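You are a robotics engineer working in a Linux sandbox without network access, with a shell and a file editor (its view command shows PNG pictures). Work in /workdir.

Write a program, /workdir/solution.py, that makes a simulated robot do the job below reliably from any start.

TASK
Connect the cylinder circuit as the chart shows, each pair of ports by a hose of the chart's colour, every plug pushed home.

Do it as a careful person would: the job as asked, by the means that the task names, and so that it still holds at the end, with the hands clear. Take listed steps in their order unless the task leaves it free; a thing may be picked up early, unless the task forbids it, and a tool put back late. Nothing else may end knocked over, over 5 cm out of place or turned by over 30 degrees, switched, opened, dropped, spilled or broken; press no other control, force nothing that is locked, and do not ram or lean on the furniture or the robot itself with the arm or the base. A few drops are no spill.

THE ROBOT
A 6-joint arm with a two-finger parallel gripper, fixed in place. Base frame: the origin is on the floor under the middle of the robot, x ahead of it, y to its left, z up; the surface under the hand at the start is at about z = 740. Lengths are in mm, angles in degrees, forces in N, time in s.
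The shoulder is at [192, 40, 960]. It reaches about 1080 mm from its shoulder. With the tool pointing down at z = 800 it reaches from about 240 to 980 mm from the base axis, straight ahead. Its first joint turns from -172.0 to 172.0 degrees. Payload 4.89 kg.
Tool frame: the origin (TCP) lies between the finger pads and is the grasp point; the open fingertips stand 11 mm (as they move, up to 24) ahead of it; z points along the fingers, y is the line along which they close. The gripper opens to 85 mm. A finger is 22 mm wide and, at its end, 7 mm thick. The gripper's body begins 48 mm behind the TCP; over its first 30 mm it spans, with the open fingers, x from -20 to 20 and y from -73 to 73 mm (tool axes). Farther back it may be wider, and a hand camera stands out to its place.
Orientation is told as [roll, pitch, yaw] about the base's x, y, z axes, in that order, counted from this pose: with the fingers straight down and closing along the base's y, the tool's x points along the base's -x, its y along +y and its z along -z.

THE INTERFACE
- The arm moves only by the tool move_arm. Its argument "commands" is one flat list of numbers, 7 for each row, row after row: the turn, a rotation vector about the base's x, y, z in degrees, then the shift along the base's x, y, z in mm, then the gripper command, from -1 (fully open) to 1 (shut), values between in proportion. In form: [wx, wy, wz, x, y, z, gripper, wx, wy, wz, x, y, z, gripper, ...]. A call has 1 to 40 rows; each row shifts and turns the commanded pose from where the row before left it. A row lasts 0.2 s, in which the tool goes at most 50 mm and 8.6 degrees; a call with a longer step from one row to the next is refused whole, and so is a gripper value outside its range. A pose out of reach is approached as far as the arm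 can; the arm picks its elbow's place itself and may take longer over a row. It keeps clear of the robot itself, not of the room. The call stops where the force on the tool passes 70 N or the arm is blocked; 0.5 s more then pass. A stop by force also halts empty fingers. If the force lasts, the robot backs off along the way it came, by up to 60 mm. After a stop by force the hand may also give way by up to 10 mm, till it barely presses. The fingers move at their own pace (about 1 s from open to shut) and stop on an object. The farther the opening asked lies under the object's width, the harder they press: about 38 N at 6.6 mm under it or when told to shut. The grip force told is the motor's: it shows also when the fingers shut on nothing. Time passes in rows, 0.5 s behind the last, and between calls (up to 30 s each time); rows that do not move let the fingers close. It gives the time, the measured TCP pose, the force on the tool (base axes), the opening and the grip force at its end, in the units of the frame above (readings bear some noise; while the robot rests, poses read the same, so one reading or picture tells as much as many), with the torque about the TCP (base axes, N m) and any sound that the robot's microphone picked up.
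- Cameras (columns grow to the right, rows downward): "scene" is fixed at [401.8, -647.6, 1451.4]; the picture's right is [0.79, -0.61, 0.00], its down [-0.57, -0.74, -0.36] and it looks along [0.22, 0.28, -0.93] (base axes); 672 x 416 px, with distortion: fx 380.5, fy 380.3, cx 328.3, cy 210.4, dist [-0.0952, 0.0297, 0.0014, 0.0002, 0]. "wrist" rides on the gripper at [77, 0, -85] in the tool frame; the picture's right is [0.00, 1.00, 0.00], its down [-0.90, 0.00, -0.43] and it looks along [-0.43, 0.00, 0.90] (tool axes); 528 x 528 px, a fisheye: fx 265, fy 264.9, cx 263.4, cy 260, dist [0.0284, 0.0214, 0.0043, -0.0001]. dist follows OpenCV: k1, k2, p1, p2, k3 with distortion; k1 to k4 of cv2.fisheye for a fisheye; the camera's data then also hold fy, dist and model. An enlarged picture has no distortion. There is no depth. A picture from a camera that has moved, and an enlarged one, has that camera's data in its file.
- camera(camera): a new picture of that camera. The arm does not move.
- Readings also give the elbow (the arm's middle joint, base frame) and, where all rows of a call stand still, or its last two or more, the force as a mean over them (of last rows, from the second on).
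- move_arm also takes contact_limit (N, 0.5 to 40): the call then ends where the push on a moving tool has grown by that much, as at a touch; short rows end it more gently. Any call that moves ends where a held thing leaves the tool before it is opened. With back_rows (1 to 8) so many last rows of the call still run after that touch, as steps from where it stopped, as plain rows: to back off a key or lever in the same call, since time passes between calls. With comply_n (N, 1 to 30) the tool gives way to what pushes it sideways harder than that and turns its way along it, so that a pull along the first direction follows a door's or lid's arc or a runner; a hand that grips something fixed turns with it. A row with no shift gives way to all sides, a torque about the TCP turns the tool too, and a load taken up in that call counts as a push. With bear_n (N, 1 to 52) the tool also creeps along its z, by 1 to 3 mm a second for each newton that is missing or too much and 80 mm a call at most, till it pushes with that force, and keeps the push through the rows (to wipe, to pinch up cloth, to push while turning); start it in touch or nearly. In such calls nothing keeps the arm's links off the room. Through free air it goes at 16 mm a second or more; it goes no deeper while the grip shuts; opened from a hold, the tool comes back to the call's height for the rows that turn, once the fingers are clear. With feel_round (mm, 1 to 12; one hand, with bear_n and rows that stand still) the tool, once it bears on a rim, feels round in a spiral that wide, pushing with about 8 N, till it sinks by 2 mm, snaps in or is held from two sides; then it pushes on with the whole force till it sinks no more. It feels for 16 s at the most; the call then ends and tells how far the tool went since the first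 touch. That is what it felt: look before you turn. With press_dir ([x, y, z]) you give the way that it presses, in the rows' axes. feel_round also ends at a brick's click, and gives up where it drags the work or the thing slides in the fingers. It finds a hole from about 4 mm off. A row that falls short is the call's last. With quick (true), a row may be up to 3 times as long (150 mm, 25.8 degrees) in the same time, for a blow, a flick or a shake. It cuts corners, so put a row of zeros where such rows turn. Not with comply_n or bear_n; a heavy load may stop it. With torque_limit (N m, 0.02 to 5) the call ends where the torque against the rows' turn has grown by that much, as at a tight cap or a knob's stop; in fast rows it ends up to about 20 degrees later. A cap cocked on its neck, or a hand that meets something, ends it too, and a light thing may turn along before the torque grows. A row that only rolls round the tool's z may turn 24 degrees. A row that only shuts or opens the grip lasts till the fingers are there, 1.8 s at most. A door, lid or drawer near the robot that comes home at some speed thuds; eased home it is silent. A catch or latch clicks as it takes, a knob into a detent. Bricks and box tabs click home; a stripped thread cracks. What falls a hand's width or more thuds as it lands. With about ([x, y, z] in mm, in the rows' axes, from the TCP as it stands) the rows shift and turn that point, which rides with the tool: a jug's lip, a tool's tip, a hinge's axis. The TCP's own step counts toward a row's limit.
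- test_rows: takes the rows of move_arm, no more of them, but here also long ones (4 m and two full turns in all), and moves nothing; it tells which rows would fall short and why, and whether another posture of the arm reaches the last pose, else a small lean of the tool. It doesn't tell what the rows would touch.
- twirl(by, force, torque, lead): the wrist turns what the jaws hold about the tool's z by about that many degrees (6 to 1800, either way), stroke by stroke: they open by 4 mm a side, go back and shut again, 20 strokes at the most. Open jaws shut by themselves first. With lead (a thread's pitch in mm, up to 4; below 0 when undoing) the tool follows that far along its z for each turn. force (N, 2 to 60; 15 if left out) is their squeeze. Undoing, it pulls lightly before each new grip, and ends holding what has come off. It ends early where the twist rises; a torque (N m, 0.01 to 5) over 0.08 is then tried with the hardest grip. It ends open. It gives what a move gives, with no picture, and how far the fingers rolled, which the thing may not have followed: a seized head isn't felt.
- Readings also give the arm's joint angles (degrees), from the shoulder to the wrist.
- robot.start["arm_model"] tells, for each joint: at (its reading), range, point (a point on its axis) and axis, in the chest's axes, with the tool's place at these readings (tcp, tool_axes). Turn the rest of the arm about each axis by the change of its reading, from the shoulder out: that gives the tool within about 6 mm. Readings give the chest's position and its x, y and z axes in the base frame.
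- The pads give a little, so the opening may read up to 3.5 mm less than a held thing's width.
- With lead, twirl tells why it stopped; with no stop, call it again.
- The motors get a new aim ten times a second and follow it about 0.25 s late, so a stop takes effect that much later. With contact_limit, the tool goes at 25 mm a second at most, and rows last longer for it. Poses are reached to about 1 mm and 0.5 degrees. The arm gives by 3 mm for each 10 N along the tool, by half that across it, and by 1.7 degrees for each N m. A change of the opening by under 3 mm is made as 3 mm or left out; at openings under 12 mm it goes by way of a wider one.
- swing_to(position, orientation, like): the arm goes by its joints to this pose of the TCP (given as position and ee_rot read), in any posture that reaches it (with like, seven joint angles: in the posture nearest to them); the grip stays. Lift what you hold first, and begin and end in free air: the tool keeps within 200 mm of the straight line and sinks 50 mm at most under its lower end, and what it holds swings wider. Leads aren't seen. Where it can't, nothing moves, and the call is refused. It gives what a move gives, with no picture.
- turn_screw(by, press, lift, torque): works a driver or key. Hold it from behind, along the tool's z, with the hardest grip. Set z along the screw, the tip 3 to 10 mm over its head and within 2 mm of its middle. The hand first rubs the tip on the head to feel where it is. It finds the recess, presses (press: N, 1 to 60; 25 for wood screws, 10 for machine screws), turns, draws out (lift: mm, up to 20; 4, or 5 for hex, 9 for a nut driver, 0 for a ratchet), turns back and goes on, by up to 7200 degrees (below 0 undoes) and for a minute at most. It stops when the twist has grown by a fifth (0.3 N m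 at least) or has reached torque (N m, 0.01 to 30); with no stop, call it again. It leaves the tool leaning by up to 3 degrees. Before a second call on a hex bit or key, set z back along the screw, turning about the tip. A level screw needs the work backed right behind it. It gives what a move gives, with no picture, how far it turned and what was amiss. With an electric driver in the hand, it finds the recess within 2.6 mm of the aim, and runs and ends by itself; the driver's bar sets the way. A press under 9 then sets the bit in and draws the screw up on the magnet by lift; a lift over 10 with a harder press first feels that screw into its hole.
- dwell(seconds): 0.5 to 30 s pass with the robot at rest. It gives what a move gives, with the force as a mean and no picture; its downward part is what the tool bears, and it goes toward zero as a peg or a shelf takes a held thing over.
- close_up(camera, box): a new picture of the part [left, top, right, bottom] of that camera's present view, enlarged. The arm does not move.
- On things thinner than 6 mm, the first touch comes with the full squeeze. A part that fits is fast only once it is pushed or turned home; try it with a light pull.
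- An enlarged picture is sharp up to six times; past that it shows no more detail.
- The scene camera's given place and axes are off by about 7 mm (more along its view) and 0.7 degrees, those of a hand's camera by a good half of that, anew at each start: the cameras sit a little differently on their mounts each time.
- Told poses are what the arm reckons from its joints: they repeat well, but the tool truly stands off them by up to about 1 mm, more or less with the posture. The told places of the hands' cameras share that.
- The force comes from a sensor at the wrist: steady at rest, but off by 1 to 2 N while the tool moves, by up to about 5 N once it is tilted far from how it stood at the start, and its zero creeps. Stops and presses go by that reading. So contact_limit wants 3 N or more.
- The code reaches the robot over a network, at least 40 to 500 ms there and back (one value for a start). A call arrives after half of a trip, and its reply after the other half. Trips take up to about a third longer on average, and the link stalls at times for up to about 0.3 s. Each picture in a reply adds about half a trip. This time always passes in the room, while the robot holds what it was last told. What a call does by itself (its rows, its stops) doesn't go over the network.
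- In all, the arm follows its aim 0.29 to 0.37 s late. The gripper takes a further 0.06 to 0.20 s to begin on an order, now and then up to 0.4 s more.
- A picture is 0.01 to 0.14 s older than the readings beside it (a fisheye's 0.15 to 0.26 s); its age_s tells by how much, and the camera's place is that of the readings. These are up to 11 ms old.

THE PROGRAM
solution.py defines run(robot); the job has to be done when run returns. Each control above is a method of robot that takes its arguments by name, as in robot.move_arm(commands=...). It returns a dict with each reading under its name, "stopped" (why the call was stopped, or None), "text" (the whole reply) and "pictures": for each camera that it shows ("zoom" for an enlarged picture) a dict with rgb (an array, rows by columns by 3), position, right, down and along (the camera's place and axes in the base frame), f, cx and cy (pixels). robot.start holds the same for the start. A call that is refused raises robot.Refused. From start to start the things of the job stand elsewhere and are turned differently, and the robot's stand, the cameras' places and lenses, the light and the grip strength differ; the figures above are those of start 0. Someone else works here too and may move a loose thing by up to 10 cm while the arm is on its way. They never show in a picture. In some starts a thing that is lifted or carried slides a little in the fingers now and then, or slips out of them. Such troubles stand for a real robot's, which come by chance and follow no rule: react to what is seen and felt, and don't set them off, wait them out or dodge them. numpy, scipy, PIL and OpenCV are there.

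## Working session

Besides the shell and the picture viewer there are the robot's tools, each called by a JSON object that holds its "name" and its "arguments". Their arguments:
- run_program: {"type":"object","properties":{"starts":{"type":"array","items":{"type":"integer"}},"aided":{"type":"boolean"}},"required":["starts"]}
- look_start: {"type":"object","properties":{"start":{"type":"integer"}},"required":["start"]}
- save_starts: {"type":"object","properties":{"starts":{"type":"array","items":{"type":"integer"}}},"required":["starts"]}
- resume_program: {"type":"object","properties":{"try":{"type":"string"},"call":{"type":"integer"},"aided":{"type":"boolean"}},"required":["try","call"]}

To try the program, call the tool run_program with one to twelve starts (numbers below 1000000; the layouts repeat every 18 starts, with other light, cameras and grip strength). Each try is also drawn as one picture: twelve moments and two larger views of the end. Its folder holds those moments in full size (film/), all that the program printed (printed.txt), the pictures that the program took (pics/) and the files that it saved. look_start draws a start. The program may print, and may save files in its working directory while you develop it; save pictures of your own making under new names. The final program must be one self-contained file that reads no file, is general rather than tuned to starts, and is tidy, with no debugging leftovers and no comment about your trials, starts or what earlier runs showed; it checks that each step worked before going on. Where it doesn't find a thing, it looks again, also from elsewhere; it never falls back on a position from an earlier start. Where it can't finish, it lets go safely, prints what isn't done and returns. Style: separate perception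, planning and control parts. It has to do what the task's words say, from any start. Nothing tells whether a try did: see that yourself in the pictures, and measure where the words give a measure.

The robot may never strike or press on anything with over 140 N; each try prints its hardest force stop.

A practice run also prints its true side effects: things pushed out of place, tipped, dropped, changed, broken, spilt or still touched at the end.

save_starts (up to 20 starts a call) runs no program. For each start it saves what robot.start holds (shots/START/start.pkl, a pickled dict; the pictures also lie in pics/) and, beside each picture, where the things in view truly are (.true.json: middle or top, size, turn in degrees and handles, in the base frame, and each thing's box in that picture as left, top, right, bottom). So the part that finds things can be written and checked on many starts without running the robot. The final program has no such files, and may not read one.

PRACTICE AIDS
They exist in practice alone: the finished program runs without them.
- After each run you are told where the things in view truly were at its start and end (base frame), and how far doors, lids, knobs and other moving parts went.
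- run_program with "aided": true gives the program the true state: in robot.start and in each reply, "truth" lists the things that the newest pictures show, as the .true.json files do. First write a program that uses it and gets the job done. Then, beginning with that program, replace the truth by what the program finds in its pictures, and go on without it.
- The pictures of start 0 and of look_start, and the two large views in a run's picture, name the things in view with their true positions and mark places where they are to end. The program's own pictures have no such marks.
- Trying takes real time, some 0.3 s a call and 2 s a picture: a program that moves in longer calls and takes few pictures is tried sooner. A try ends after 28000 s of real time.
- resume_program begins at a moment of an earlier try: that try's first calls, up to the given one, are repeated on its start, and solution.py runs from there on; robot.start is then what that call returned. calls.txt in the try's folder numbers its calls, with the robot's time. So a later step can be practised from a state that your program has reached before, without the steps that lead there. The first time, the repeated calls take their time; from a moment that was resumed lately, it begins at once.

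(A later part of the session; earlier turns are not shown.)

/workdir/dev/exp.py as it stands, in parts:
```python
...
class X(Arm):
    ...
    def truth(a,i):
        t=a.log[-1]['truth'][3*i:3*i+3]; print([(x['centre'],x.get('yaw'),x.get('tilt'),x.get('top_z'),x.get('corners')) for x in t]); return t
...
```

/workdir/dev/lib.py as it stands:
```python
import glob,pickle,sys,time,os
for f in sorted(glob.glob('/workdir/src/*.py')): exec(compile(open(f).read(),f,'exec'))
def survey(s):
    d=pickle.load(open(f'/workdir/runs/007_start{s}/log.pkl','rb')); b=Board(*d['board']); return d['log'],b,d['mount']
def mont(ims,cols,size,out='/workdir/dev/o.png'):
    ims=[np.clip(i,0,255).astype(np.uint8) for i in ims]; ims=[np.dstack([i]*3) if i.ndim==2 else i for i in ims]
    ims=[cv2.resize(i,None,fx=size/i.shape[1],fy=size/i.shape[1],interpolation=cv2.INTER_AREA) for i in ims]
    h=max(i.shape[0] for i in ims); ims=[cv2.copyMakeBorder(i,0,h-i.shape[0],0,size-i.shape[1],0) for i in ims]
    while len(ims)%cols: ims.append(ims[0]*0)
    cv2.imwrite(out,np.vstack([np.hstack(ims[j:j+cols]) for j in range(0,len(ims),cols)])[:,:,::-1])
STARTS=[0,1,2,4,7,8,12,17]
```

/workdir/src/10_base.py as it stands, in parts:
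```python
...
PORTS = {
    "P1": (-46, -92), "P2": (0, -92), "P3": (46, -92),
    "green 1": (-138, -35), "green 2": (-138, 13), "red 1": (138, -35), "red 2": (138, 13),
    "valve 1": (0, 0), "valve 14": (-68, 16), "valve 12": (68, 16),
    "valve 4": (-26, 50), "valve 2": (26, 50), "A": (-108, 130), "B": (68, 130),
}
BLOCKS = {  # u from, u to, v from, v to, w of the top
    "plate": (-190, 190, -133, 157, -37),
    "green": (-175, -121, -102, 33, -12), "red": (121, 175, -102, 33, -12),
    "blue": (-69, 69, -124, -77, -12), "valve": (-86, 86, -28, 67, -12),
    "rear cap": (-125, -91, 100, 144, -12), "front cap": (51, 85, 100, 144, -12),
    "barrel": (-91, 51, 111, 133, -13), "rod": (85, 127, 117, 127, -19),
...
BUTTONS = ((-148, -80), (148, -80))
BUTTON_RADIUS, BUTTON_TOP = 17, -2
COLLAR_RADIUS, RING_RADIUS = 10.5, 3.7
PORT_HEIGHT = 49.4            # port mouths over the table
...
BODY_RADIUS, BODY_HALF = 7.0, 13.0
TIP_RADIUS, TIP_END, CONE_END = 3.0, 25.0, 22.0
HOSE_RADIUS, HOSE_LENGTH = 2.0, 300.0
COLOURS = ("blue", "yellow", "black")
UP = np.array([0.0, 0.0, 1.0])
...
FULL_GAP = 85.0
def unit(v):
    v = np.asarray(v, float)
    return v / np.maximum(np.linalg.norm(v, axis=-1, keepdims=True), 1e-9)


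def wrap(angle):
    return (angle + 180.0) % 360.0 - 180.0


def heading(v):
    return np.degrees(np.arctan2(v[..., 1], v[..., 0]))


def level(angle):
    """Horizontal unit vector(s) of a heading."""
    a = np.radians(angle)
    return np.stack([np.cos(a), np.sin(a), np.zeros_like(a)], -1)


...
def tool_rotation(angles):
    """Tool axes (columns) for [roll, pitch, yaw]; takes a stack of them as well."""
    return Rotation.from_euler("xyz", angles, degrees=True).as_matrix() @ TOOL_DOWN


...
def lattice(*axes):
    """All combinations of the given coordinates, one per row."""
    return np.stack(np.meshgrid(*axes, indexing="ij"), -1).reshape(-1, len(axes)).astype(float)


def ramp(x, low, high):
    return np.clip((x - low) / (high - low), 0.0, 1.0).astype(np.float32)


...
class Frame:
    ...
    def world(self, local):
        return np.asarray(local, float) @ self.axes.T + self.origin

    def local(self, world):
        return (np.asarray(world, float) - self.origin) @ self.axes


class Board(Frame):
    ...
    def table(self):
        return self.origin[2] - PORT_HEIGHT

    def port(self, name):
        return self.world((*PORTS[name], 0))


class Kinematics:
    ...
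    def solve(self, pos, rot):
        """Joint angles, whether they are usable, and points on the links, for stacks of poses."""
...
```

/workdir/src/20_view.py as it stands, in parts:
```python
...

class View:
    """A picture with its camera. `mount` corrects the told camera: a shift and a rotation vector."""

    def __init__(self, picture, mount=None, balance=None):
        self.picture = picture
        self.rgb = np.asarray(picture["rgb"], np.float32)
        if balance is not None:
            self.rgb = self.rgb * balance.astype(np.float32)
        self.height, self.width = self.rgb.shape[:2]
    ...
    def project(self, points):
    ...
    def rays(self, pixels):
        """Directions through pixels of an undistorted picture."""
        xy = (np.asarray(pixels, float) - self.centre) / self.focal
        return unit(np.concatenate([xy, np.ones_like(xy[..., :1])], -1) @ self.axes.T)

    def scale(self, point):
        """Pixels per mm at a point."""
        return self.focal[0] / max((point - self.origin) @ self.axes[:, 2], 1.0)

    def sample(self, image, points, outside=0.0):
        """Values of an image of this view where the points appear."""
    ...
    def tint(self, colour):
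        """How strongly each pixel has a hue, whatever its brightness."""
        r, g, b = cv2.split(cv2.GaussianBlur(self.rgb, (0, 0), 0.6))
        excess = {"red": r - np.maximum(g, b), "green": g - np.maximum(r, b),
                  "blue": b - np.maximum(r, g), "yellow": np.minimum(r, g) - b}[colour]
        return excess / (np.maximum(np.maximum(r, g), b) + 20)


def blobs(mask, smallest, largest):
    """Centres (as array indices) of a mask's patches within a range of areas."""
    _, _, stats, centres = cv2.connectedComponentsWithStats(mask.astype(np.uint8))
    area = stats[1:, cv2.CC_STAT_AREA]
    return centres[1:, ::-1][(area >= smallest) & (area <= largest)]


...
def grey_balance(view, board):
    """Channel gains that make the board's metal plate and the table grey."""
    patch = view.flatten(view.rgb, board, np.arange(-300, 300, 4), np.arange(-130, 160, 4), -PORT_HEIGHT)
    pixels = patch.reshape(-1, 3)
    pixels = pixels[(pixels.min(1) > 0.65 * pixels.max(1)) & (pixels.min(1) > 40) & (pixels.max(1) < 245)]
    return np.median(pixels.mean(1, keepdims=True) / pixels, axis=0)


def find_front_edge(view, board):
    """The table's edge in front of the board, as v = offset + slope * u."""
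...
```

View /workdir/dev/o.png

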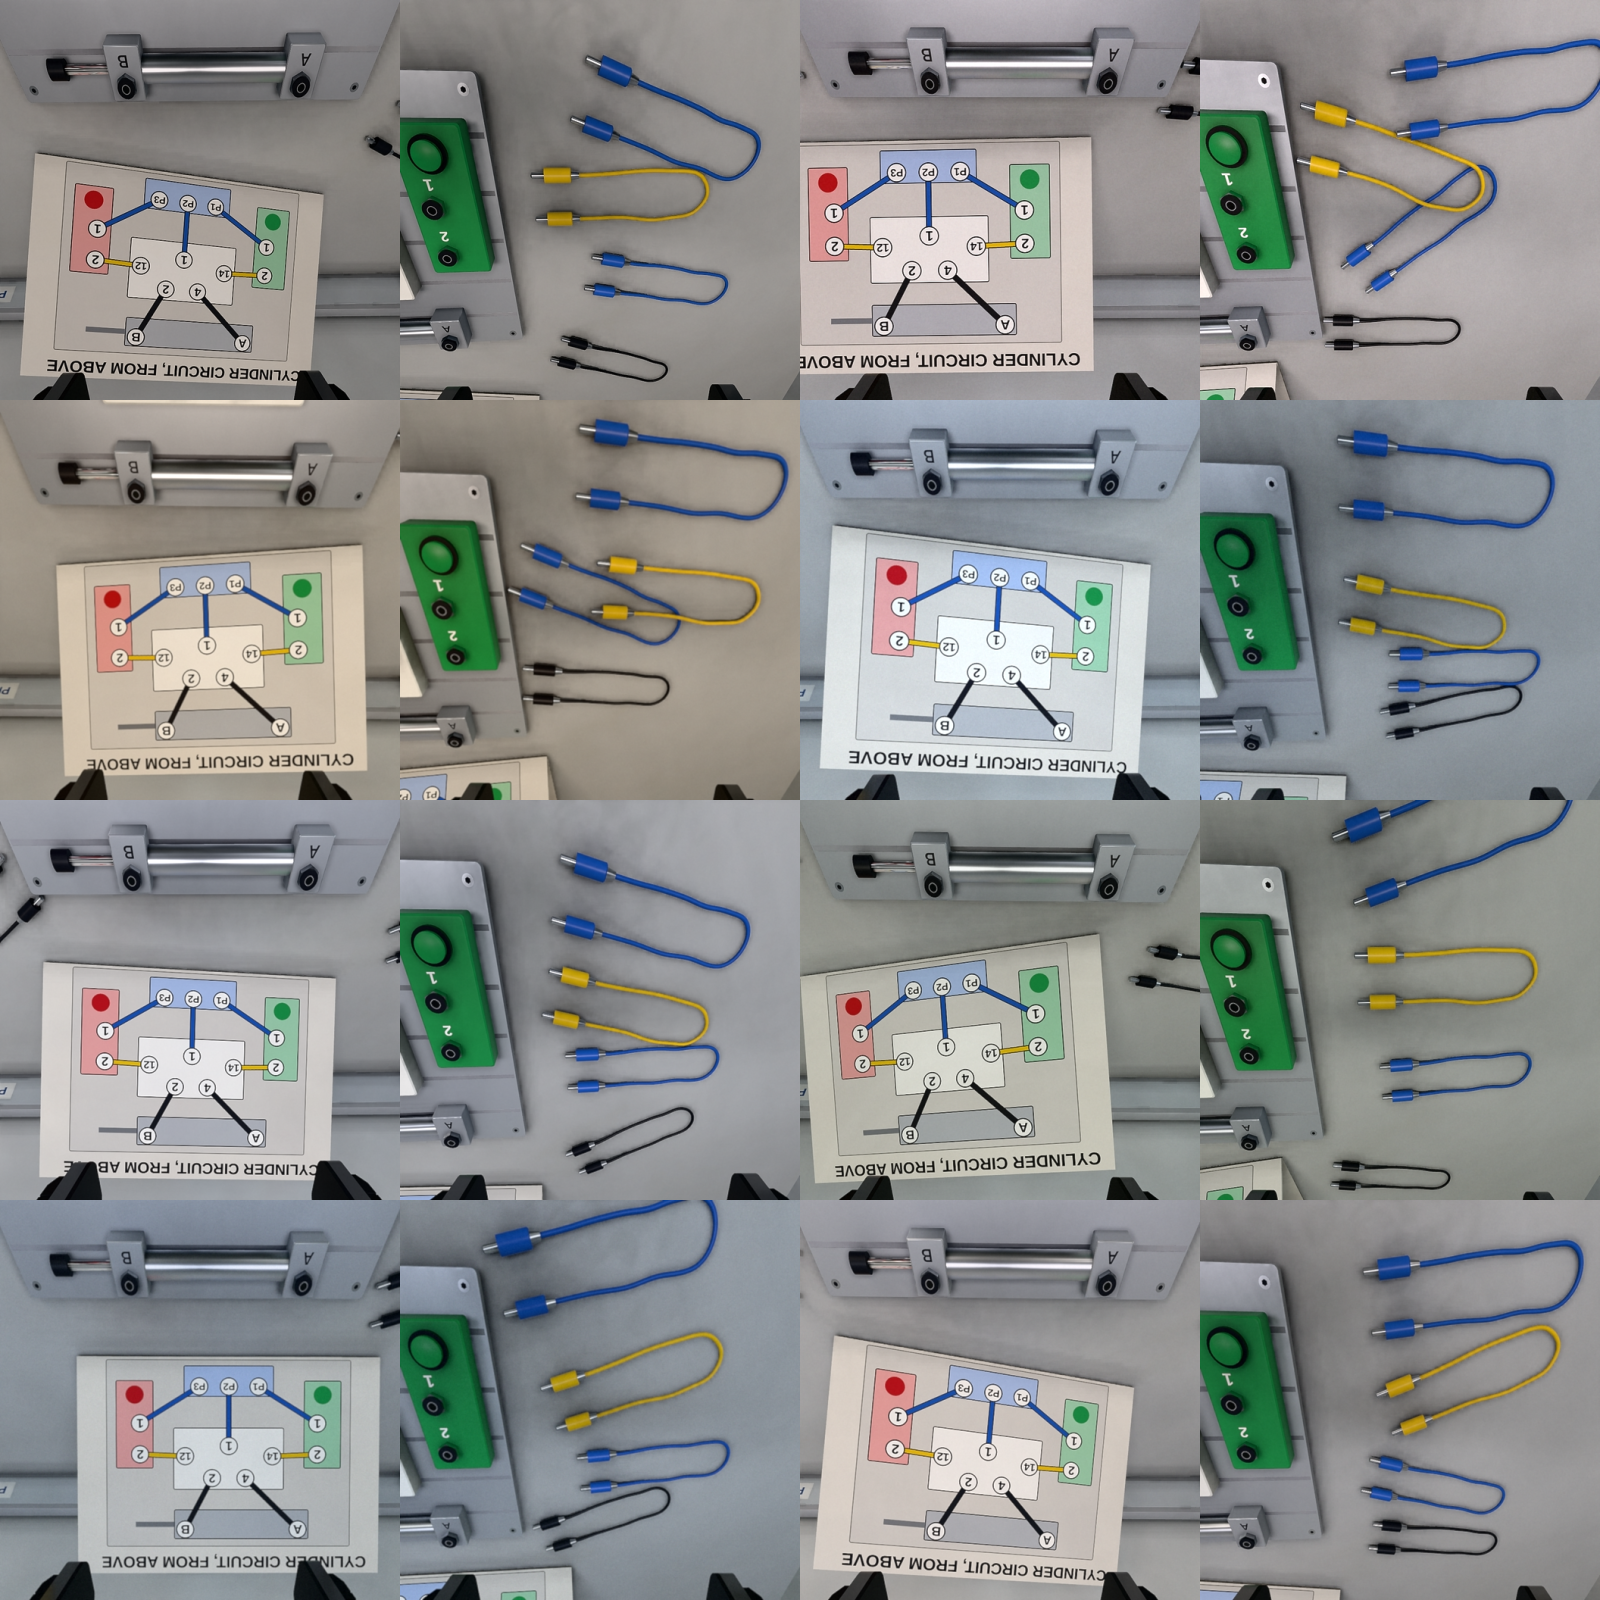

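View /workdir/dev/o2.png

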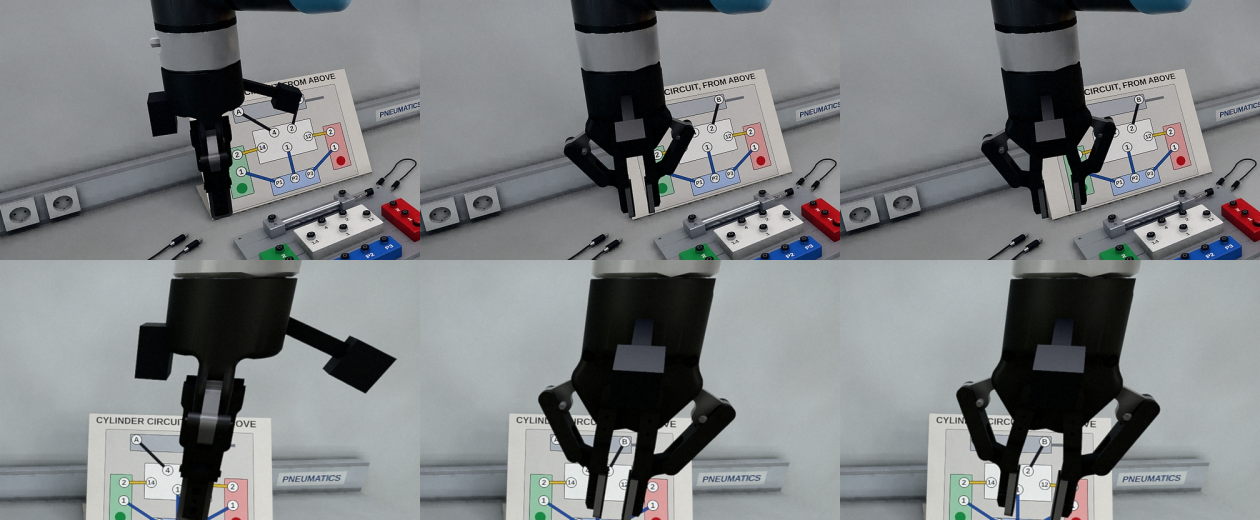

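```bash
cd /workdir; python3 - <<'E'
exec(open('/workdir/dev/lib.py').read())
ims=[]
for s,k,ax in ((17,0,0),(7,0,0),(7,1,1),(7,2,1)):
    l=[l for l in survey(s)[0] if l['tag']=='hand'][k]; v=View(l['pic']); R=tool_rotation(l['rot'])
    a,z=np.meshgrid(np.arange(-100,120,.5),np.arange(-220,50,.5)); P=np.zeros(a.shape+(3,)); P[...,ax]=a; P[...,2]=z
    im=np.clip(255*(v.sample(v.rgb,P@R.T+l['pos'])/255)**0.55,0,255).astype(np.uint8).copy()
    for c in range(0,440,40): im[::5,c]=(255,255,0); cv2.putText(im,str(c//2-100),(c,10),0,.35,(255,0,0))
    for c in range(0,540,40): im[c,::5]=(255,255,0); cv2.putText(im,str(c//2-220),(0,c),0,.35,(255,0,0))
    ims.append(im)
mont(ims,4,440)
# chart geometry from start 12 & 0 by PnP on discs
for s in (12,):
    L,b,m=survey(s); V=[View(l['pic'],m) for l in L if l['tag']=='chart']
    def cen(v,c,t):
        return blobs(v.tint(c)>t,150,700)[:,::-1]
    for v in V: print(cen(v,'red',.5),cen(v,'green',.3))
    mont([v.rgb for v in V],2,528,'/workdir/dev/o2.png')
E
```

```text
[[177.11594203 256.37198068]] [[425.48241206 257.04271357]]
[[184.121875 277.95625 ]] [[436.01273885 201.60987261]]
```

View /workdir/dev/o.png

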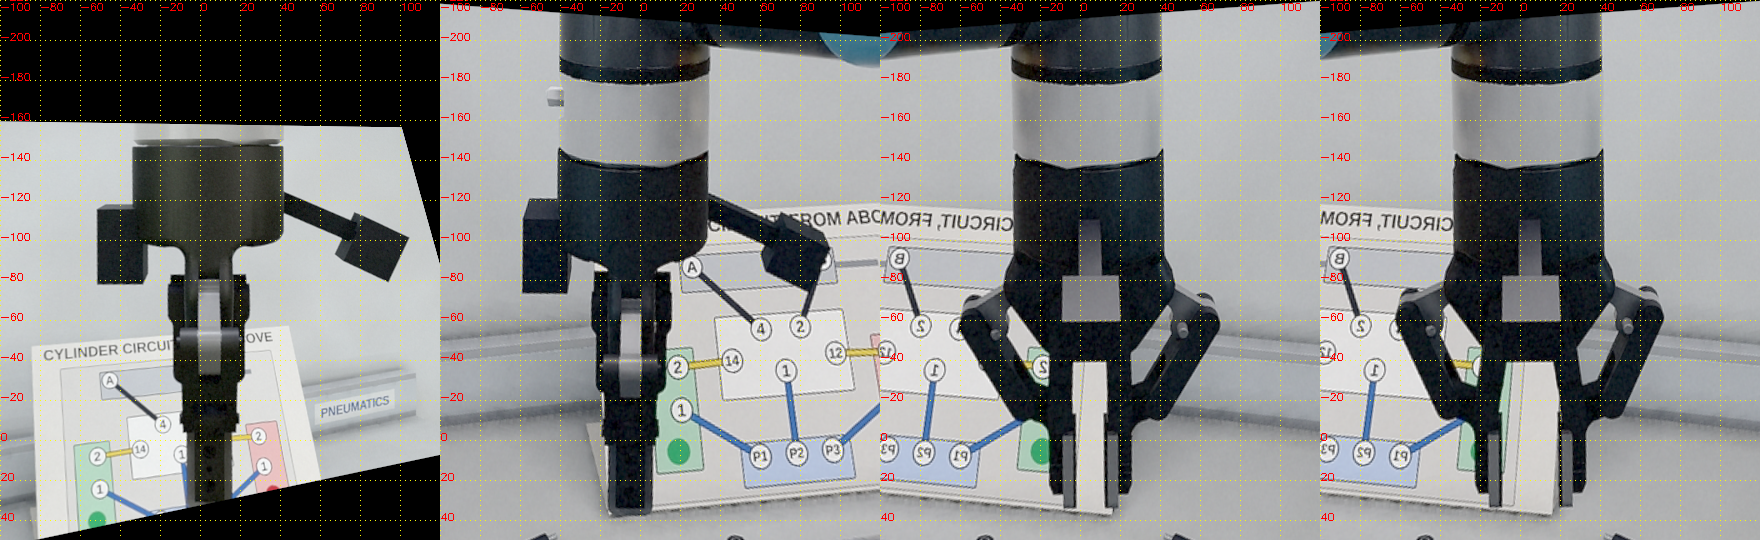

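View /workdir/dev/o2.png

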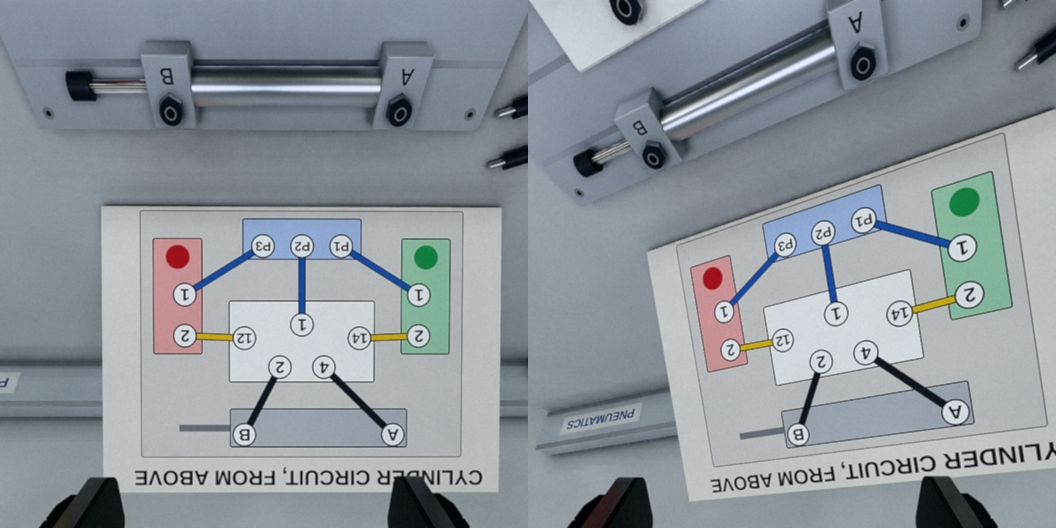

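```bash
cd /workdir
python3 - <<'E'
exec(open('/workdir/dev/lib.py').read())
L,b,m=survey(12); V=[View(l['pic'],m) for l in L if l['tag']=='chart']
def tri(*px):
    A=np.zeros((3,3)); c=np.zeros(3)
    for v,p in zip(V,px):
        d=v.rays(np.array([p[0]%528,p[1]])); M=np.eye(3)-np.outer(d,d); A+=M; c+=M@v.origin
    return b.local(np.linalg.solve(A,c))
O=dict(red=((177.1,256.4),(184.1,278)),green=((425.5,257),(436,201.6)),A=((393,434),(955.5,412)),B=((244,434),(797.5,435)),v1=((302,324),(836,313)),P2=((302,245),(823,232)),g2=((418,336),(969,294)),r2=((184,335.5),(730,349)),c1=((102,205),(647,250)))
P={k:tri(*v) for k,v in O.items()}
for k in P: print(k,P[k].round(1))
X=np.array(list(P.values())); n=np.linalg.svd(X-X.mean(0))[2][2]; n*=np.sign(n[2]); print(n,np.degrees(np.arccos(n[2])))
eu=unit(np.cross(UP,n)); eu*=np.sign(eu[0]); ev=np.cross(n,eu)
def on(px):
    v=V[0]; d=v.rays(np.array(px,float))@b.axes; o=b.local(v.origin); t=(X.mean(0)-o)@n/(d@n); p=o+t*d; return p
o=on((302,324)); print('origin',o)
for k,p in dict(red=(177.1,256.4),green=(425.5,257),A=(393,434),B=(244,434),P2=(302,245),P1=(341,245),g1=(419,294),g2=(418,336),r2=(184,335.5),v14=(359,338),v4=(324,367),c1=(102,205),c2=(502,208),c3=(498,492),c4=(105,492)).items(): q=on(p); print(k,np.round([(q-o)@eu,(q-o)@ev,q[2]],1))
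for s in STARTS:
    L,b,m=survey(s); print(s,find_front_edge(View(L[0]['pic'],m),b),grey_balance(View(L[1]['pic'],m),b))
E
```

```text
red [ 86.7 255.9   2. ]
green [-174.5  256.2    2.2]
A [-140.4  347.7  164.9]
B [ 16.8 347.3 165.1]
v1 [-44.3 290.7  63.6]
P2 [-44.3 249.9  -8.2]
g2 [-167.1  297.3   73.7]
r2 [ 80.2 298.2  72.1]
c1 [165.2 229.6 -45.2]
[ 0.00144632 -0.87085594  0.4915362 ] 60.55839809639656
origin [-44.35914004 290.88841082  63.40783853]
red [131.1 -70.9   1.6]
green [-130.2  -70.3    2.2]
A [-96.1 116.1 164.5]
B [ 61.4 115.7 164.2]
P2 [ -0.1 -82.9  -8.8]
P1 [-41.1 -82.9  -8.7]
g1 [-123.4  -31.4   36. ]
g2 [-122.4   12.8   74.5]
r2 [124.2  11.9  73.8]
v14 [-60.1  14.8  76.3]
v4 [-23.1  45.3 102.8]
c1 [ 209.5 -124.6  -45.1]
c2 [-210.8 -121.6  -42.5]
c3 [-207.5  177.8  218.3]
c4 [208.1 176.6 217.2]
0 [-1.96000000e+02  3.33066907e-16] [0.9871528 1.0077775 1.0012629]
1 [-1.96000000e+02  3.33066907e-16] [0.98563856 1.0191411  0.99188846]
2 [-1.96e+02 -5.00e-03] [0.9397612 0.996773  1.0668947]
4 [-1.96000000e+02  3.33066907e-16] [1.0757804  1.0059624  0.92486787]
7 [-1.92000000e+02  3.33066907e-16] [1.0300196  1.0113993  0.95652556]
8 [-1.96000000e+02  3.33066907e-16] [1.0094626 0.9838955 1.0007296]
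12 [-1.94000000e+02  3.33066907e-16] [1.0791065 1.0056249 0.9233924]
17 [-1.94e+02  5.00e-03] [1.0126696 1.0116783 0.9732859]
```

```bash
cd /workdir
cat > src/15_world.py <<'E'

CHART_HALF_WIDTH, CHART_SLOPE, CHART_TILT = 212.0, 306.0, 60.0
CHART_SCALE, CHART_ORIGIN = 0.9, 130.3    # of the drawn board; valve port 1 from the card's foot


class Chart(Frame):
    """The tent card; its origin is the middle of its front foot."""

    def drawn(self, u, v):
        """Where the card shows a place of the board."""
        rise = CHART_ORIGIN + CHART_SCALE * v
        tilt = np.radians(CHART_TILT)
        return self.world((CHART_SCALE * u, rise * np.cos(tilt), rise * np.sin(tilt)))


@dataclass(eq=False)
class Plug:
    colour: str
    centre: np.ndarray
    axis: np.ndarray
    score: float = 1.0
    port: str = None                  # where it is seated
    partner: "Plug" = field(default=None, repr=False)
    hose: np.ndarray = field(default=None, repr=False)   # points from its rear onwards

    def at(self, along):
        return self.centre + np.multiply.outer(along, self.axis)


class Terrain:
    """Heights of everything rigid: table, board, chart and seated plugs."""
    STEP, U0, V0 = 2.0, -760.0, -300.0
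    WALL, TABLE_HALF = 470.0, 560.0

    def __init__(self, board, front_edge, chart=None):
        self.board, self.front_edge, self.chart = board, front_edge, chart
        self.seated = {}              # port -> colour
        self.maps = {}

    def seat(self, port, colour):
        if colour is None:
            self.seated.pop(port, None)
        else:
            self.seated[port] = colour
        self.maps = {}

    def seated_plug(self, port):
        return Plug(self.seated[port], self.board.port(port) + SEATED * UP, -UP, port=port)

    def build(self, margin):
        u, v = np.meshgrid(np.arange(self.U0, -self.U0, self.STEP), np.arange(self.V0, 600, self.STEP),
                           indexing="ij")
        w = np.full(u.shape, -PORT_HEIGHT, np.float32)
        for u0, u1, v0, v1, top in BLOCKS.values():
            inside = (u > u0 - margin) & (u < u1 + margin) & (v > v0 - margin) & (v < v1 + margin)
            w[inside] = np.maximum(w[inside], top)
        discs = [(at, BUTTON_RADIUS, BUTTON_TOP + margin) for at in BUTTONS]
        discs += [(at, COLLAR_RADIUS, 0) for at in PORTS.values()]
        discs += [(PORTS[port], BODY_RADIUS, SEATED + CONE_END + 5 * margin) for port in self.seated]
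        for (cu, cv), radius, top in discs:
            inside = np.hypot(u - cu, v - cv) < radius + margin
            w[inside] = np.maximum(w[inside], top)
        if self.chart is not None:
            card = self.chart.local(self.board.world(np.stack([u, v, 0 * u], -1)))
            tilt, keep = np.radians(CHART_TILT), 5 * margin
            slope = np.minimum((card[..., 1] + keep) * np.tan(tilt), CHART_SLOPE * np.sin(tilt) + keep)
            beside = np.abs(card[..., 0]) > CHART_HALF_WIDTH + keep
            w = np.maximum(w, np.where(beside, 0, slope) - PORT_HEIGHT)
        w[v > self.WALL] = 2000
        return (w + self.board.origin[2]).astype(np.float32)

    def height(self, points, margin=0.0):
        """The top of what stands at the points' places, widened by a margin."""
        if margin not in self.maps:
            self.maps[margin] = self.build(margin)
        grid, local = self.maps[margin], self.board.local(points)
        i = np.clip(np.rint((local[..., 0] - self.U0) / self.STEP).astype(int), 0, grid.shape[0] - 1)
        j = np.clip(np.rint((local[..., 1] - self.V0) / self.STEP).astype(int), 0, grid.shape[1] - 1)
        return grid[i, j]

    def from_edge(self, points):
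        """Distance from the table's front edge, positive on the table."""
        local = self.board.local(points)
        return local[..., 1] - self.front_edge[0] - self.front_edge[1] * local[..., 0]


def hand_boxes(gap):
    """The hand as boxes in the tool frame: x from, x to, y from, y to, z from, z to."""
    g = gap / 2
    tip = 24 - 13 * (gap / FULL_GAP) ** 2.5
    finger = [(-11, 11, g, g + 7.5, tip - 38, tip), (-11, 11, g + 7, g + 14, tip - 40, tip - 6),
              (-19, 19, g + 3, min(g + 34, 70), -48, tip - 37), (-20, 20, g + 20, min(g + 56, 73), -72, -38)]
    mirrored = [(x0, x1, -y1, -y0, z0, z1) for x0, x1, y0, y1, z0, z1 in finger]
    body = [(-20, 20, -42, 42, -98, -48), (-55, -32, -17, 17, -118, -79), (37, 70, -6, 6, -123, -99)]
    return np.array(finger + mirrored + body, float)

E
sed -i 's/^HOSE_RADIUS, HOSE_LENGTH = 2.0, 300.0/HOSE_RADIUS, HOSE_LENGTH = 2.0, 300.0\nSEATED = 11.0                 # a plug that is home: its centre over the port'"'"'s mouth/' src/10_base.py
cat > src/25_detect.py <<'E'

def colour_masks(view):
    """Soft masks of the three hose colours."""
    if "masks" not in view.cache:
        value = cv2.GaussianBlur(view.rgb, (0, 0), 0.6).max(2)
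        lit = np.percentile(value[::4, ::4], 65)
        hue = np.max([view.tint(c) for c in ("red", "green", "blue", "yellow")], 0)
        view.cache["masks"] = {
            "blue": ramp(view.tint("blue"), 0.12, 0.36), "yellow": ramp(view.tint("yellow"), 0.15, 0.45),
            "black": ramp(value / lit, 0.62, 0.28) * ramp(hue, 0.25, 0.12)}
    return view.cache["masks"]


def read_chart(view, table):
    """The chart's pose and the hoses it shows as (port, port, colour), or None."""
    blank = Chart(np.array([0, 0, table]), 0.0)
    green_dot, red_dot = (blank.drawn(*at) for at in BUTTONS)
    dots = []
    for colour, least in (("green", 0.25), ("red", 0.45)):
        rays = view.rays(blobs(view.tint(colour) > least, 60, 2500)[:, ::-1])
        dots.append(view.origin + rays * ((red_dot[2] - view.origin[2]) / rays[:, 2:]))
    masks, best = colour_masks(view), None
    for green, red in itertools.product(*dots):
        if abs(np.linalg.norm(red - green) - np.linalg.norm(red_dot - green_dot)) > 15:
            continue
        chart = Chart(np.zeros(3), heading(red - green))
        chart.origin = (red + green) / 2 - chart.world((red_dot + green_dot) / 2) + table * UP
        hoses = []
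        for a, b in itertools.combinations(PORTS, 2):
            start, end = chart.drawn(*PORTS[a]), chart.drawn(*PORTS[b])
            along = unit(end - start)
            line = np.linspace(start + 16 * along, end - 16 * along, 24)
            strip = line[:, None] + np.outer([-2, 0, 2], unit(np.cross(along, view.axes[:, 2])))
            hoses += [(a, b, colour) for colour in COLOURS
                      if np.mean(view.sample(masks[colour], strip).max(1) > 0.6) > 0.9]
        ends = [port for hose in hoses for port in hose[:2]]
        if hoses and len(ends) == len(set(ends)) and (best is None or len(hoses) > len(best[1])):
            best = chart, hoses
    return best


def paint(mask, view, points):
    """Set the outline of a convex body in a mask."""
    if np.min((points - view.origin) @ view.axes[:, 2]) > 5:
        hull = cv2.convexHull(np.clip(view.project(points), -5000, 5000).astype(np.float32))
        cv2.fillConvexPoly(mask, np.rint(hull).astype(np.int32), 1)


def lookalikes(view, terrain, colour):
    """Mask of the fixed things that have a hose's colour themselves."""
    mask, board = np.zeros((view.height, view.width), np.uint8), terrain.board
    circle = level(np.arange(0, 360, 30.0))

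    def block(name):
        u0, u1, v0, v1, top = BLOCKS[name]
        paint(mask, view, board.world(lattice((u0 - 2, u1 + 2), (v0 - 2, v1 + 2), (-39, top + 1))))

    def drum(at, radius, top):
        rim = circle * radius + (*at, top)
        paint(mask, view, board.world(np.concatenate([rim, rim * (1, 1, 0) - 13 * UP])))

    block({"blue": "blue", "yellow": "inlet", "black": "knob"}[colour])
    if colour == "black":
        for at in PORTS.values():
            drum(at, COLLAR_RADIUS + 1, 0.5)
        for at in BUTTONS:
            drum(at, BUTTON_RADIUS + 1, BUTTON_TOP)
    rays = view.rays(lattice(np.arange(view.height), np.arange(view.width))[:, ::-1])
    ground = view.origin + rays * ((board.table - view.origin[2]) / np.minimum(rays[:, 2:], -1e-3))
    local = board.local(ground)
    away = (terrain.from_edge(ground) < 3) | (np.abs(local[:, 0]) > terrain.TABLE_HALF)
    away |= local[:, 1] > terrain.WALL - 60
    if colour != "yellow":
        mask |= away.reshape(mask.shape)
    if terrain.chart is not None:
        top = CHART_SLOPE * np.array([np.cos(np.radians(CHART_TILT)), np.sin(np.radians(CHART_TILT))])
        card = [(side * CHART_HALF_WIDTH, *rise) for side in (-1, 1) for rise in ((0, 0), top)]
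        paint(mask, view, terrain.chart.world(card))
    return mask > 0


class Sight:
    """Several views of one place, as evidence from -1 to 1 that a point has a hose's colour."""

    def __init__(self, views, terrain):
        self.views, self.terrain = views, terrain

    def evidence(self, view, colour, blur):
        key = (colour, blur)
        if (colour, 0) not in view.cache:
            raw = 2 * colour_masks(view)[colour] - 1
            raw = np.where(lookalikes(view, self.terrain, colour), np.minimum(raw, 0), raw)
            hand = np.zeros(raw.shape, np.uint8)
            pos, rot, gap = view.hand
            for box in hand_boxes(gap):
                paint(hand, view, lattice(*(box.reshape(3, 2) + (-3, 3))) @ rot.T + pos)
            view.cache[colour, 0] = np.where(hand > 0, 0, raw).astype(np.float32)
        if key not in view.cache:
            view.cache[key] = cv2.GaussianBlur(view.cache[colour, 0], (0, 0), blur * view.scale(view.target))
        return view.cache[key]

    def support(self, colour, points, blur):
        return np.mean([v.sample(self.evidence(v, colour, blur), points) for v in self.views], 0)

    def body_score(self, colour, centres, axes, blur=1.0):
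        """How well cylinders fit: their colour just inside the outline and none just outside."""
        sides = lattice((-9, -3, 3, 9), (-1, 1))
        ends = lattice((-1, 1), (-4.5, 4.5))
        total = 0.0
        for view in self.views:
            ray = unit(centres - view.origin)
            across = np.cross(axes, ray)
            sine = np.maximum(np.linalg.norm(across, axis=1, keepdims=True), 0.35)
            across = unit(across)
            end = BODY_HALF + 5.4 * np.sqrt(1 - np.minimum(sine, 1) ** 2) / sine
            for sign, depth in ((1, -1.6), (-1, 1.6)):
                along = np.hstack([np.tile(sides[:, 0], (len(ray), 1))] + [ends[:, 0] * (end + depth / sine)] * 2)
                aside = np.concatenate([sides[:, 1] * (BODY_RADIUS + depth), ends[:, 1], ends[:, 1] * 1.1])
                points = centres[:, None] + along[..., None] * axes[:, None] + aside[:, None] * across[:, None]
                total = total + sign * view.sample(self.evidence(view, colour, blur), points).mean(1) / 2
        sunk = sum(np.maximum(self.terrain.height(p) + BODY_RADIUS * np.hypot(*axes.T[:2]) - 2 - p[:, 2], 0)
                   for p in (centres - 9 * axes, centres + 9 * axes))
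        return total / len(self.views) - 0.03 * sunk

    def fit_body(self, colour, centre, axis=None):
        """The cylinder near a place that fits best, as a plug whose direction is still open."""
        rng = np.random.default_rng(0)
        if axis is None:
            axes = unit(rng.normal(size=(600, 3)) * (1, 1, 0.6))
            centres = centre + rng.normal(size=(600, 3)) * 2.5
            best = self.body_score(colour, centres, axes, 2.0).argmax()
            centre, axis = centres[best], axes[best]
        for spread in (3.0, 2.0, 1.5, 1.0, 0.7, 0.5, 0.35):
            centres = centre + rng.normal(size=(160, 3)) * spread
            axes = unit(axis + rng.normal(size=(160, 3)) * spread * 0.09)
            elite = np.argsort(-self.body_score(colour, centres, axes, 2.0 if spread > 1.5 else 1.0))[:10]
            centre, axis = centres[elite].mean(0), unit(axes[elite].mean(0))
        return Plug(colour, centre, axis, float(self.body_score(colour, centre[None], axis[None])[0]))

    def seeds(self, colour):
        """Places where all views show a patch of the colour as thick as a plug."""
        found = []
        heights = self.terrain.board.table + np.arange(5, 130, 2.0)
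        for view in self.views:
            thick = self.evidence(view, colour, 3.5)
            reach = int(10 * view.scale(view.target)) | 1
            peaks = (thick > 0.2) & (thick >= cv2.dilate(thick, np.ones((reach, reach))))
            for ray in view.rays(blobs(peaks, 1, np.inf)[:, ::-1]):
                points = view.origin + np.outer((heights - view.origin[2]) / min(ray[2], -0.05), ray)
                support = self.support(colour, points, 3.5) - 2.0 * (points[:, 2] < self.terrain.height(points) + 3)
                if support.max() > 0.25:
                    found.append((support.max(), points[support.argmax()]))
        return [point for _, point in sorted(found, key=lambda item: -item[0])]

    def trace(self, plug, length=HOSE_LENGTH + 30, width=160):
        """Follow the hose from a plug's rear with a beam of bending paths.

        Gives, for each step, the paths' points, scores and parents.
        """
        bends = [(0, 0)] + [(b, r) for b, n in ((9, 6), (20, 9), (36, 9)) for r in np.arange(n) * 360 / n]
        bend, roll = np.radians(bends).T
        cost = 0.9 * bend ** 2
        points, ways, scores = plug.at(-CONE_END + 2)[None], -plug.axis[None], np.zeros(1)
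        steps = []
        for _ in range(int(length / TRACE_STEP)):
            a = unit(np.cross(ways, (0.31, 0.17, 0.93)))
            b = np.cross(ways, a)
            ways = (np.cos(bend)[:, None] * ways[:, None] + np.sin(bend)[:, None]
                    * (np.cos(roll)[:, None] * a[:, None] + np.sin(roll)[:, None] * b[:, None]))
            points = points[:, None] + TRACE_STEP * ways
            gain = self.support(plug.colour, points, 0.8)
            gain -= 0.3 * np.clip(self.terrain.height(points) - points[..., 2], 0, 4)
            points, ways, scores = points.reshape(-1, 3), ways.reshape(-1, 3), (scores[:, None] + gain - cost).ravel()
            order = np.argsort(-scores)[:12 * width]
            cells = np.rint(np.hstack([points[order] / 2.0, ways[order] * 2.0])).astype(np.int64)
            _, first = np.unique(cells @ (2053 ** np.arange(6, dtype=np.int64)), return_index=True)
            keep = order[np.sort(first)[:width]]
            points, ways, scores = points[keep], ways[keep], scores[keep]
            steps.append((points, scores, keep // len(bend)))
        return steps

    def orient(self, plug):
        """Turn a fitted body so that its axis points away from its hose; gives how clear that was."""
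        flipped = Plug(plug.colour, plug.centre, -plug.axis)
        ahead, behind = (self.trace(p, 30, 30)[-1][1][0] for p in (flipped, plug))
        if ahead > behind:
            plug.axis = -plug.axis
        return abs(ahead - behind), max(ahead, behind)

    def loose_plugs(self, colour):
        seated = [self.terrain.seated_plug(port).centre for port in self.terrain.seated]
        plugs, tried = [], list(seated)
        for seed in self.seeds(colour):
            if all(np.linalg.norm(seed - other) > 9 for other in tried):
                plug = self.fit_body(colour, seed)
                tried += [seed, plug.centre]
                if plug.score > 0.4 and all(np.linalg.norm(plug.centre - c) > 13 for c in seated):
                    plugs.append(plug)
        plugs.sort(key=lambda p: -p.score)
        plugs = [p for i, p in enumerate(plugs) if all(np.linalg.norm(p.centre - q.centre) > 13 for q in plugs[:i])]
        return [plug for plug in plugs if self.orient(plug)[1] > 0.5]

    def follow(self, plug, others):
        """Trace a plug's hose; gives the best path to each plug it may end at, and to none, with a score."""
        steps = self.trace(plug)

        def path(last, index):
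            points = []
            for step in steps[last::-1]:
                points.append(step[0][index])
                index = step[2][index]
            return np.array(points[::-1])

        full = int(HOSE_LENGTH / TRACE_STEP) - 1
        options = {None: (steps[full][1][0] / full, path(full, 0))}
        for other in others:
            arrivals = [(scores - np.linalg.norm(points - other.at(-CONE_END - 3), axis=1) / 1.5
                         - abs(k - full) * 0.3) / (k + 1) for k, (points, scores, _) in enumerate(steps)]
            last = max(range(int(0.75 * full), len(steps)), key=lambda k: arrivals[k].max())
            options[other] = (arrivals[last].max(), path(last, arrivals[last].argmax()))
        return options

    def survey(self, colours=COLOURS):
        """The loose and the seated plugs of some colours, each with its hose and, if seen, its partner."""
        result = []
        for colour in colours:
            plugs = self.loose_plugs(colour)
            plugs += [self.terrain.seated_plug(port) for port, c in self.terrain.seated.items() if c == colour]
            links = []
            for plug in plugs:
                options = self.follow(plug, [other for other in plugs if other is not plug])
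                score, path = options.pop(None)
                plug.hose = path[self.support(colour, path, 0.8) > 0.2]
                links += [(score, plug, other, path) for other, (score, path) in options.items()]
            for score, plug, other, path in sorted(links, key=lambda link: -link[0]):
                if score > 0.3 and plug.partner is None and other.partner is None:
                    plug.partner, plug.hose, other.partner, other.hose = other, path, plug, path[::-1]
                    plug.link = other.link = score
            result += plugs
        return result

E
sed -i 's/^class View:/TRACE_STEP = 5.0\n\n\nclass View:/' src/20_view.py
cat >> dev/lib.py <<'E'
def draw(view,plugs):
    im=np.clip(view.rgb,0,255).astype(np.uint8).copy()
    for p in plugs:
        if p.hose is not None and len(p.hose):
            for q in view.project(p.hose): cv2.circle(im,tuple(np.clip(q,-999,999).astype(int)),1,(255,0,255) if p.partner else (255,128,0),-1)
        a,b=np.clip(view.project(p.at(np.array([-13.,25]))),-999,999).astype(int); cv2.arrowedLine(im,tuple(a),tuple(b),(0,255,0),1,tipLength=.2)
        cv2.putText(im,'%.2f'%p.score,tuple(b+[3,-5]),0,.4,(255,0,0))
    return im
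E
cat > dev/t_det.py <<'E'
exec(open('/workdir/dev/lib.py').read())
ims=[]
for s in STARTS:
    L,b,m=survey(s); bal=grey_balance(View(L[1]['pic'],m),b)
    rs=[read_chart(View(l['pic'],m,bal),b.table) for l in L if l['tag']=='chart']
    print(s,[None if r is None else (b.local(r[0].origin).round().tolist(),round(wrap(r[0].yaw-b.yaw)),len(r[1])) for r in rs])
    T=Terrain(b,(-195,0),rs[0][0]); truth=[t for t in L[0]['truth'] if 'plug' in t['name']]
    for side in (-1,1):
        V=[]
        for l in L:
            if l['tag']=='side%d'%side:
                v=View(l['pic'],m,bal); v.hand=(np.array(l['pos']),tool_rotation(l['rot']),l['gap']); v.target=b.world((side*290,10,-45)); V.append(v)
        t=time.time(); P=Sight(V,T).survey(); t=time.time()-t
        o=[]
        for p in P:
            d=[np.linalg.norm(p.at(1.5)-x['centre']) for x in truth]; x=truth[np.argmin(d)]
            o.append('%s%.2f/%.2f/%d'%(p.colour[2],p.score,getattr(p,'link',0),len(p.hose)*5)+('[%.1f %.1f %d %d]'%(min(d),p.centre[2]-b.table-7,(heading(p.axis)-x['yaw'])%180-90,np.degrees(np.arcsin(p.axis[2]))) if min(d)<10 else ''))
        print('  %d %.1fs'%(len(V),t),' '.join(o))
        if side==1: ims.append(draw(V[0],P))
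print(rs[0][1])
mont(ims,4,400)
E
python3 dev/t_det.py
```

```text
0 [([8.0, 252.0, -49.0], -10, 7), ([8.0, 252.0, -49.0], -10, 7)]
  3 1.3s u0.87/0.94/310[1.6 0.7 -3 2] u0.84/0.94/310[2.4 1.1 0 5] u0.78/0.85/310[2.2 1.1 -5 7] u0.75/0.85/310[2.1 1.0 -1 7] l0.83/0.95/300[2.6 1.5 -1 7] l0.81/0.95/300[2.5 1.4 0 8] a0.51/0.00/300[1.3 -0.4 -2 -5]
  3 1.1s u0.87/0.94/300[2.7 1.4 4 9] u0.85/0.94/300[2.1 1.3 0 -4] l0.82/0.94/310 l0.80/0.94/310 a0.62/0.87/305 a0.59/0.87/305
1 [([92.0, 205.0, -49.0], 1, 7), ([92.0, 205.0, -49.0], 1, 7)]
  3 1.3s u0.89/0.86/305[1.8 0.9 -3 1] u0.85/0.86/305[1.9 1.0 1 2] u0.75/0.79/310[1.2 1.1 -5 0] u0.73/0.79/310[1.3 1.2 1 -3] l0.85/0.95/300[2.1 1.4 0 8] l0.82/0.95/300[2.3 2.0 0 6] a0.55/0.85/310[1.5 0.8 -6 -2] a0.54/0.85/310[1.3 0.7 -1 0]
  3 1.0s u0.87/0.94/300[2.0 1.0 5 4] u0.83/0.94/300[1.4 1.3 0 -9] l0.80/0.93/310 l0.78/0.93/310 a0.67/0.87/300 a0.61/0.87/300
2 [([-3.0, 218.0, -49.0], 5, 7), ([-3.0, 218.0, -49.0], 5, 7)]
  3 1.3s u0.90/0.94/310[1.7 2.0 -5 -5] u0.87/0.94/310[2.1 1.9 0 3] u0.83/0.82/310[1.8 2.0 0 -1] u0.81/0.82/310[1.8 2.1 1 0] l0.82/0.94/300[1.9 1.8 0 1] l0.80/0.94/300[2.0 1.8 -5 4] a0.64/0.74/310[0.9 0.3 -1 -2] a0.56/0.74/310[1.6 0.0 0 0]
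  3 1.0s u0.86/0.93/300[1.4 1.7 6 2] u0.82/0.93/300[1.4 1.5 0 1] l0.76/0.91/310 l0.73/0.91/310 a0.58/0.64/300 a0.56/0.64/300
4 [([-1.0, 213.0, -49.0], -7, 7), ([-0.0, 213.0, -49.0], -7, 7)]
  3 1.1s u0.84/0.94/310[1.5 0.7 -3 -1] u0.83/0.94/310[1.7 1.1 0 5] u0.76/0.82/315[1.7 1.6 -3 5] u0.73/0.82/315[1.9 1.8 7 -18] l0.80/0.93/300[2.2 1.6 -1 4] l0.78/0.93/300[2.4 1.7 0 6]
  3 0.8s u0.84/0.92/300[2.2 0.5 6 0] u0.83/0.92/300[1.8 0.8 0 -2] l0.79/0.89/310 l0.76/0.89/310
7 [([9.0, 251.0, -49.0], -4, 7), ([9.0, 251.0, -49.0], -4, 7)]
  3 1.2s u0.86/0.93/310[2.1 1.3 -3 1] u0.84/0.93/310[2.2 1.5 0 2] u0.76/0.83/310[2.5 1.5 -4 7] u0.73/0.83/310[2.8 1.6 0 2] l0.81/0.94/300[2.8 1.8 -1 5] l0.78/0.94/300[2.7 1.7 0 6]
  3 1.1s u0.86/0.88/300[1.9 1.0 12 -1] u0.83/0.88/300[1.9 1.0 0 0] l0.80/0.83/310 l0.77/0.83/310 a0.48/0.60/290 a0.46/0.60/290
8 [([82.0, 223.0, -49.0], 9, 7), ([82.0, 223.0, -49.0], 9, 7)]
  3 1.8s u0.91/0.60/305[2.8 1.5 1 2] u0.89/0.60/305[2.9 1.4 1 2] u0.74/0.81/310[2.0 1.2 0 -15] u0.73/0.81/310[2.4 0.8 0 4] l0.83/0.95/300[2.8 1.5 0 4] l0.81/0.95/300[2.9 1.4 0 5]
  3 1.1s u0.88/0.94/305[2.6 1.4 7 -2] u0.84/0.94/305[2.3 0.9 1 -3] l0.77/0.91/315 l0.74/0.91/315 a0.66/0.85/305 a0.61/0.85/305
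12 [([-44.0, 228.0, -49.0], 0, 7), ([-44.0, 228.0, -49.0], 0, 7)]
  3 1.4s u0.84/0.89/310[2.2 1.6 -1 10] u0.83/0.89/310[1.9 1.4 0 -2] u0.75/0.82/310[2.4 1.7 -5 10] u0.74/0.82/310[2.4 1.6 -1 6] l0.81/0.91/305[2.7 1.9 -1 10] l0.78/0.91/305[2.1 1.8 1 -10] a0.49/0.71/315[0.9 0.6 2 -13] a0.49/0.71/315[1.4 1.0 7 -14]
  3 1.1s u0.85/0.91/300[1.2 1.2 6 -2] u0.83/0.91/300[1.7 1.6 1 -6] l0.77/0.88/310 l0.75/0.88/310 a0.51/0.76/300 a0.49/0.76/300
17 [([3.0, 237.0, -49.0], -10, 7), ([3.0, 237.0, -49.0], -10, 7)]
  3 1.3s u0.87/0.88/310[1.9 1.2 -5 -7] u0.85/0.88/310[2.4 1.4 0 3] u0.76/0.81/310[2.9 1.7 -5 8] u0.74/0.81/310[2.5 1.4 -2 8] l0.82/0.93/300[2.6 1.6 -1 8] l0.78/0.93/300[2.1 1.5 1 -6] a0.48/0.80/310[1.7 0.6 0 -3] a0.47/0.80/310[1.4 0.3 -2 -5]
  3 1.1s u0.84/0.73/305[2.5 1.6 3 -6] u0.82/0.73/305[2.4 1.7 0 -7] l0.81/0.94/310 l0.80/0.94/310 a0.55/0.84/300 a0.53/0.84/300
[('P1', 'green 1', 'blue'), ('P2', 'valve 1', 'blue'), ('P3', 'red 1', 'blue'), ('green 2', 'valve 14', 'yellow'), ('red 2', 'valve 12', 'yellow'), ('valve 4', 'A', 'black'), ('valve 2', 'B', 'black')]
```

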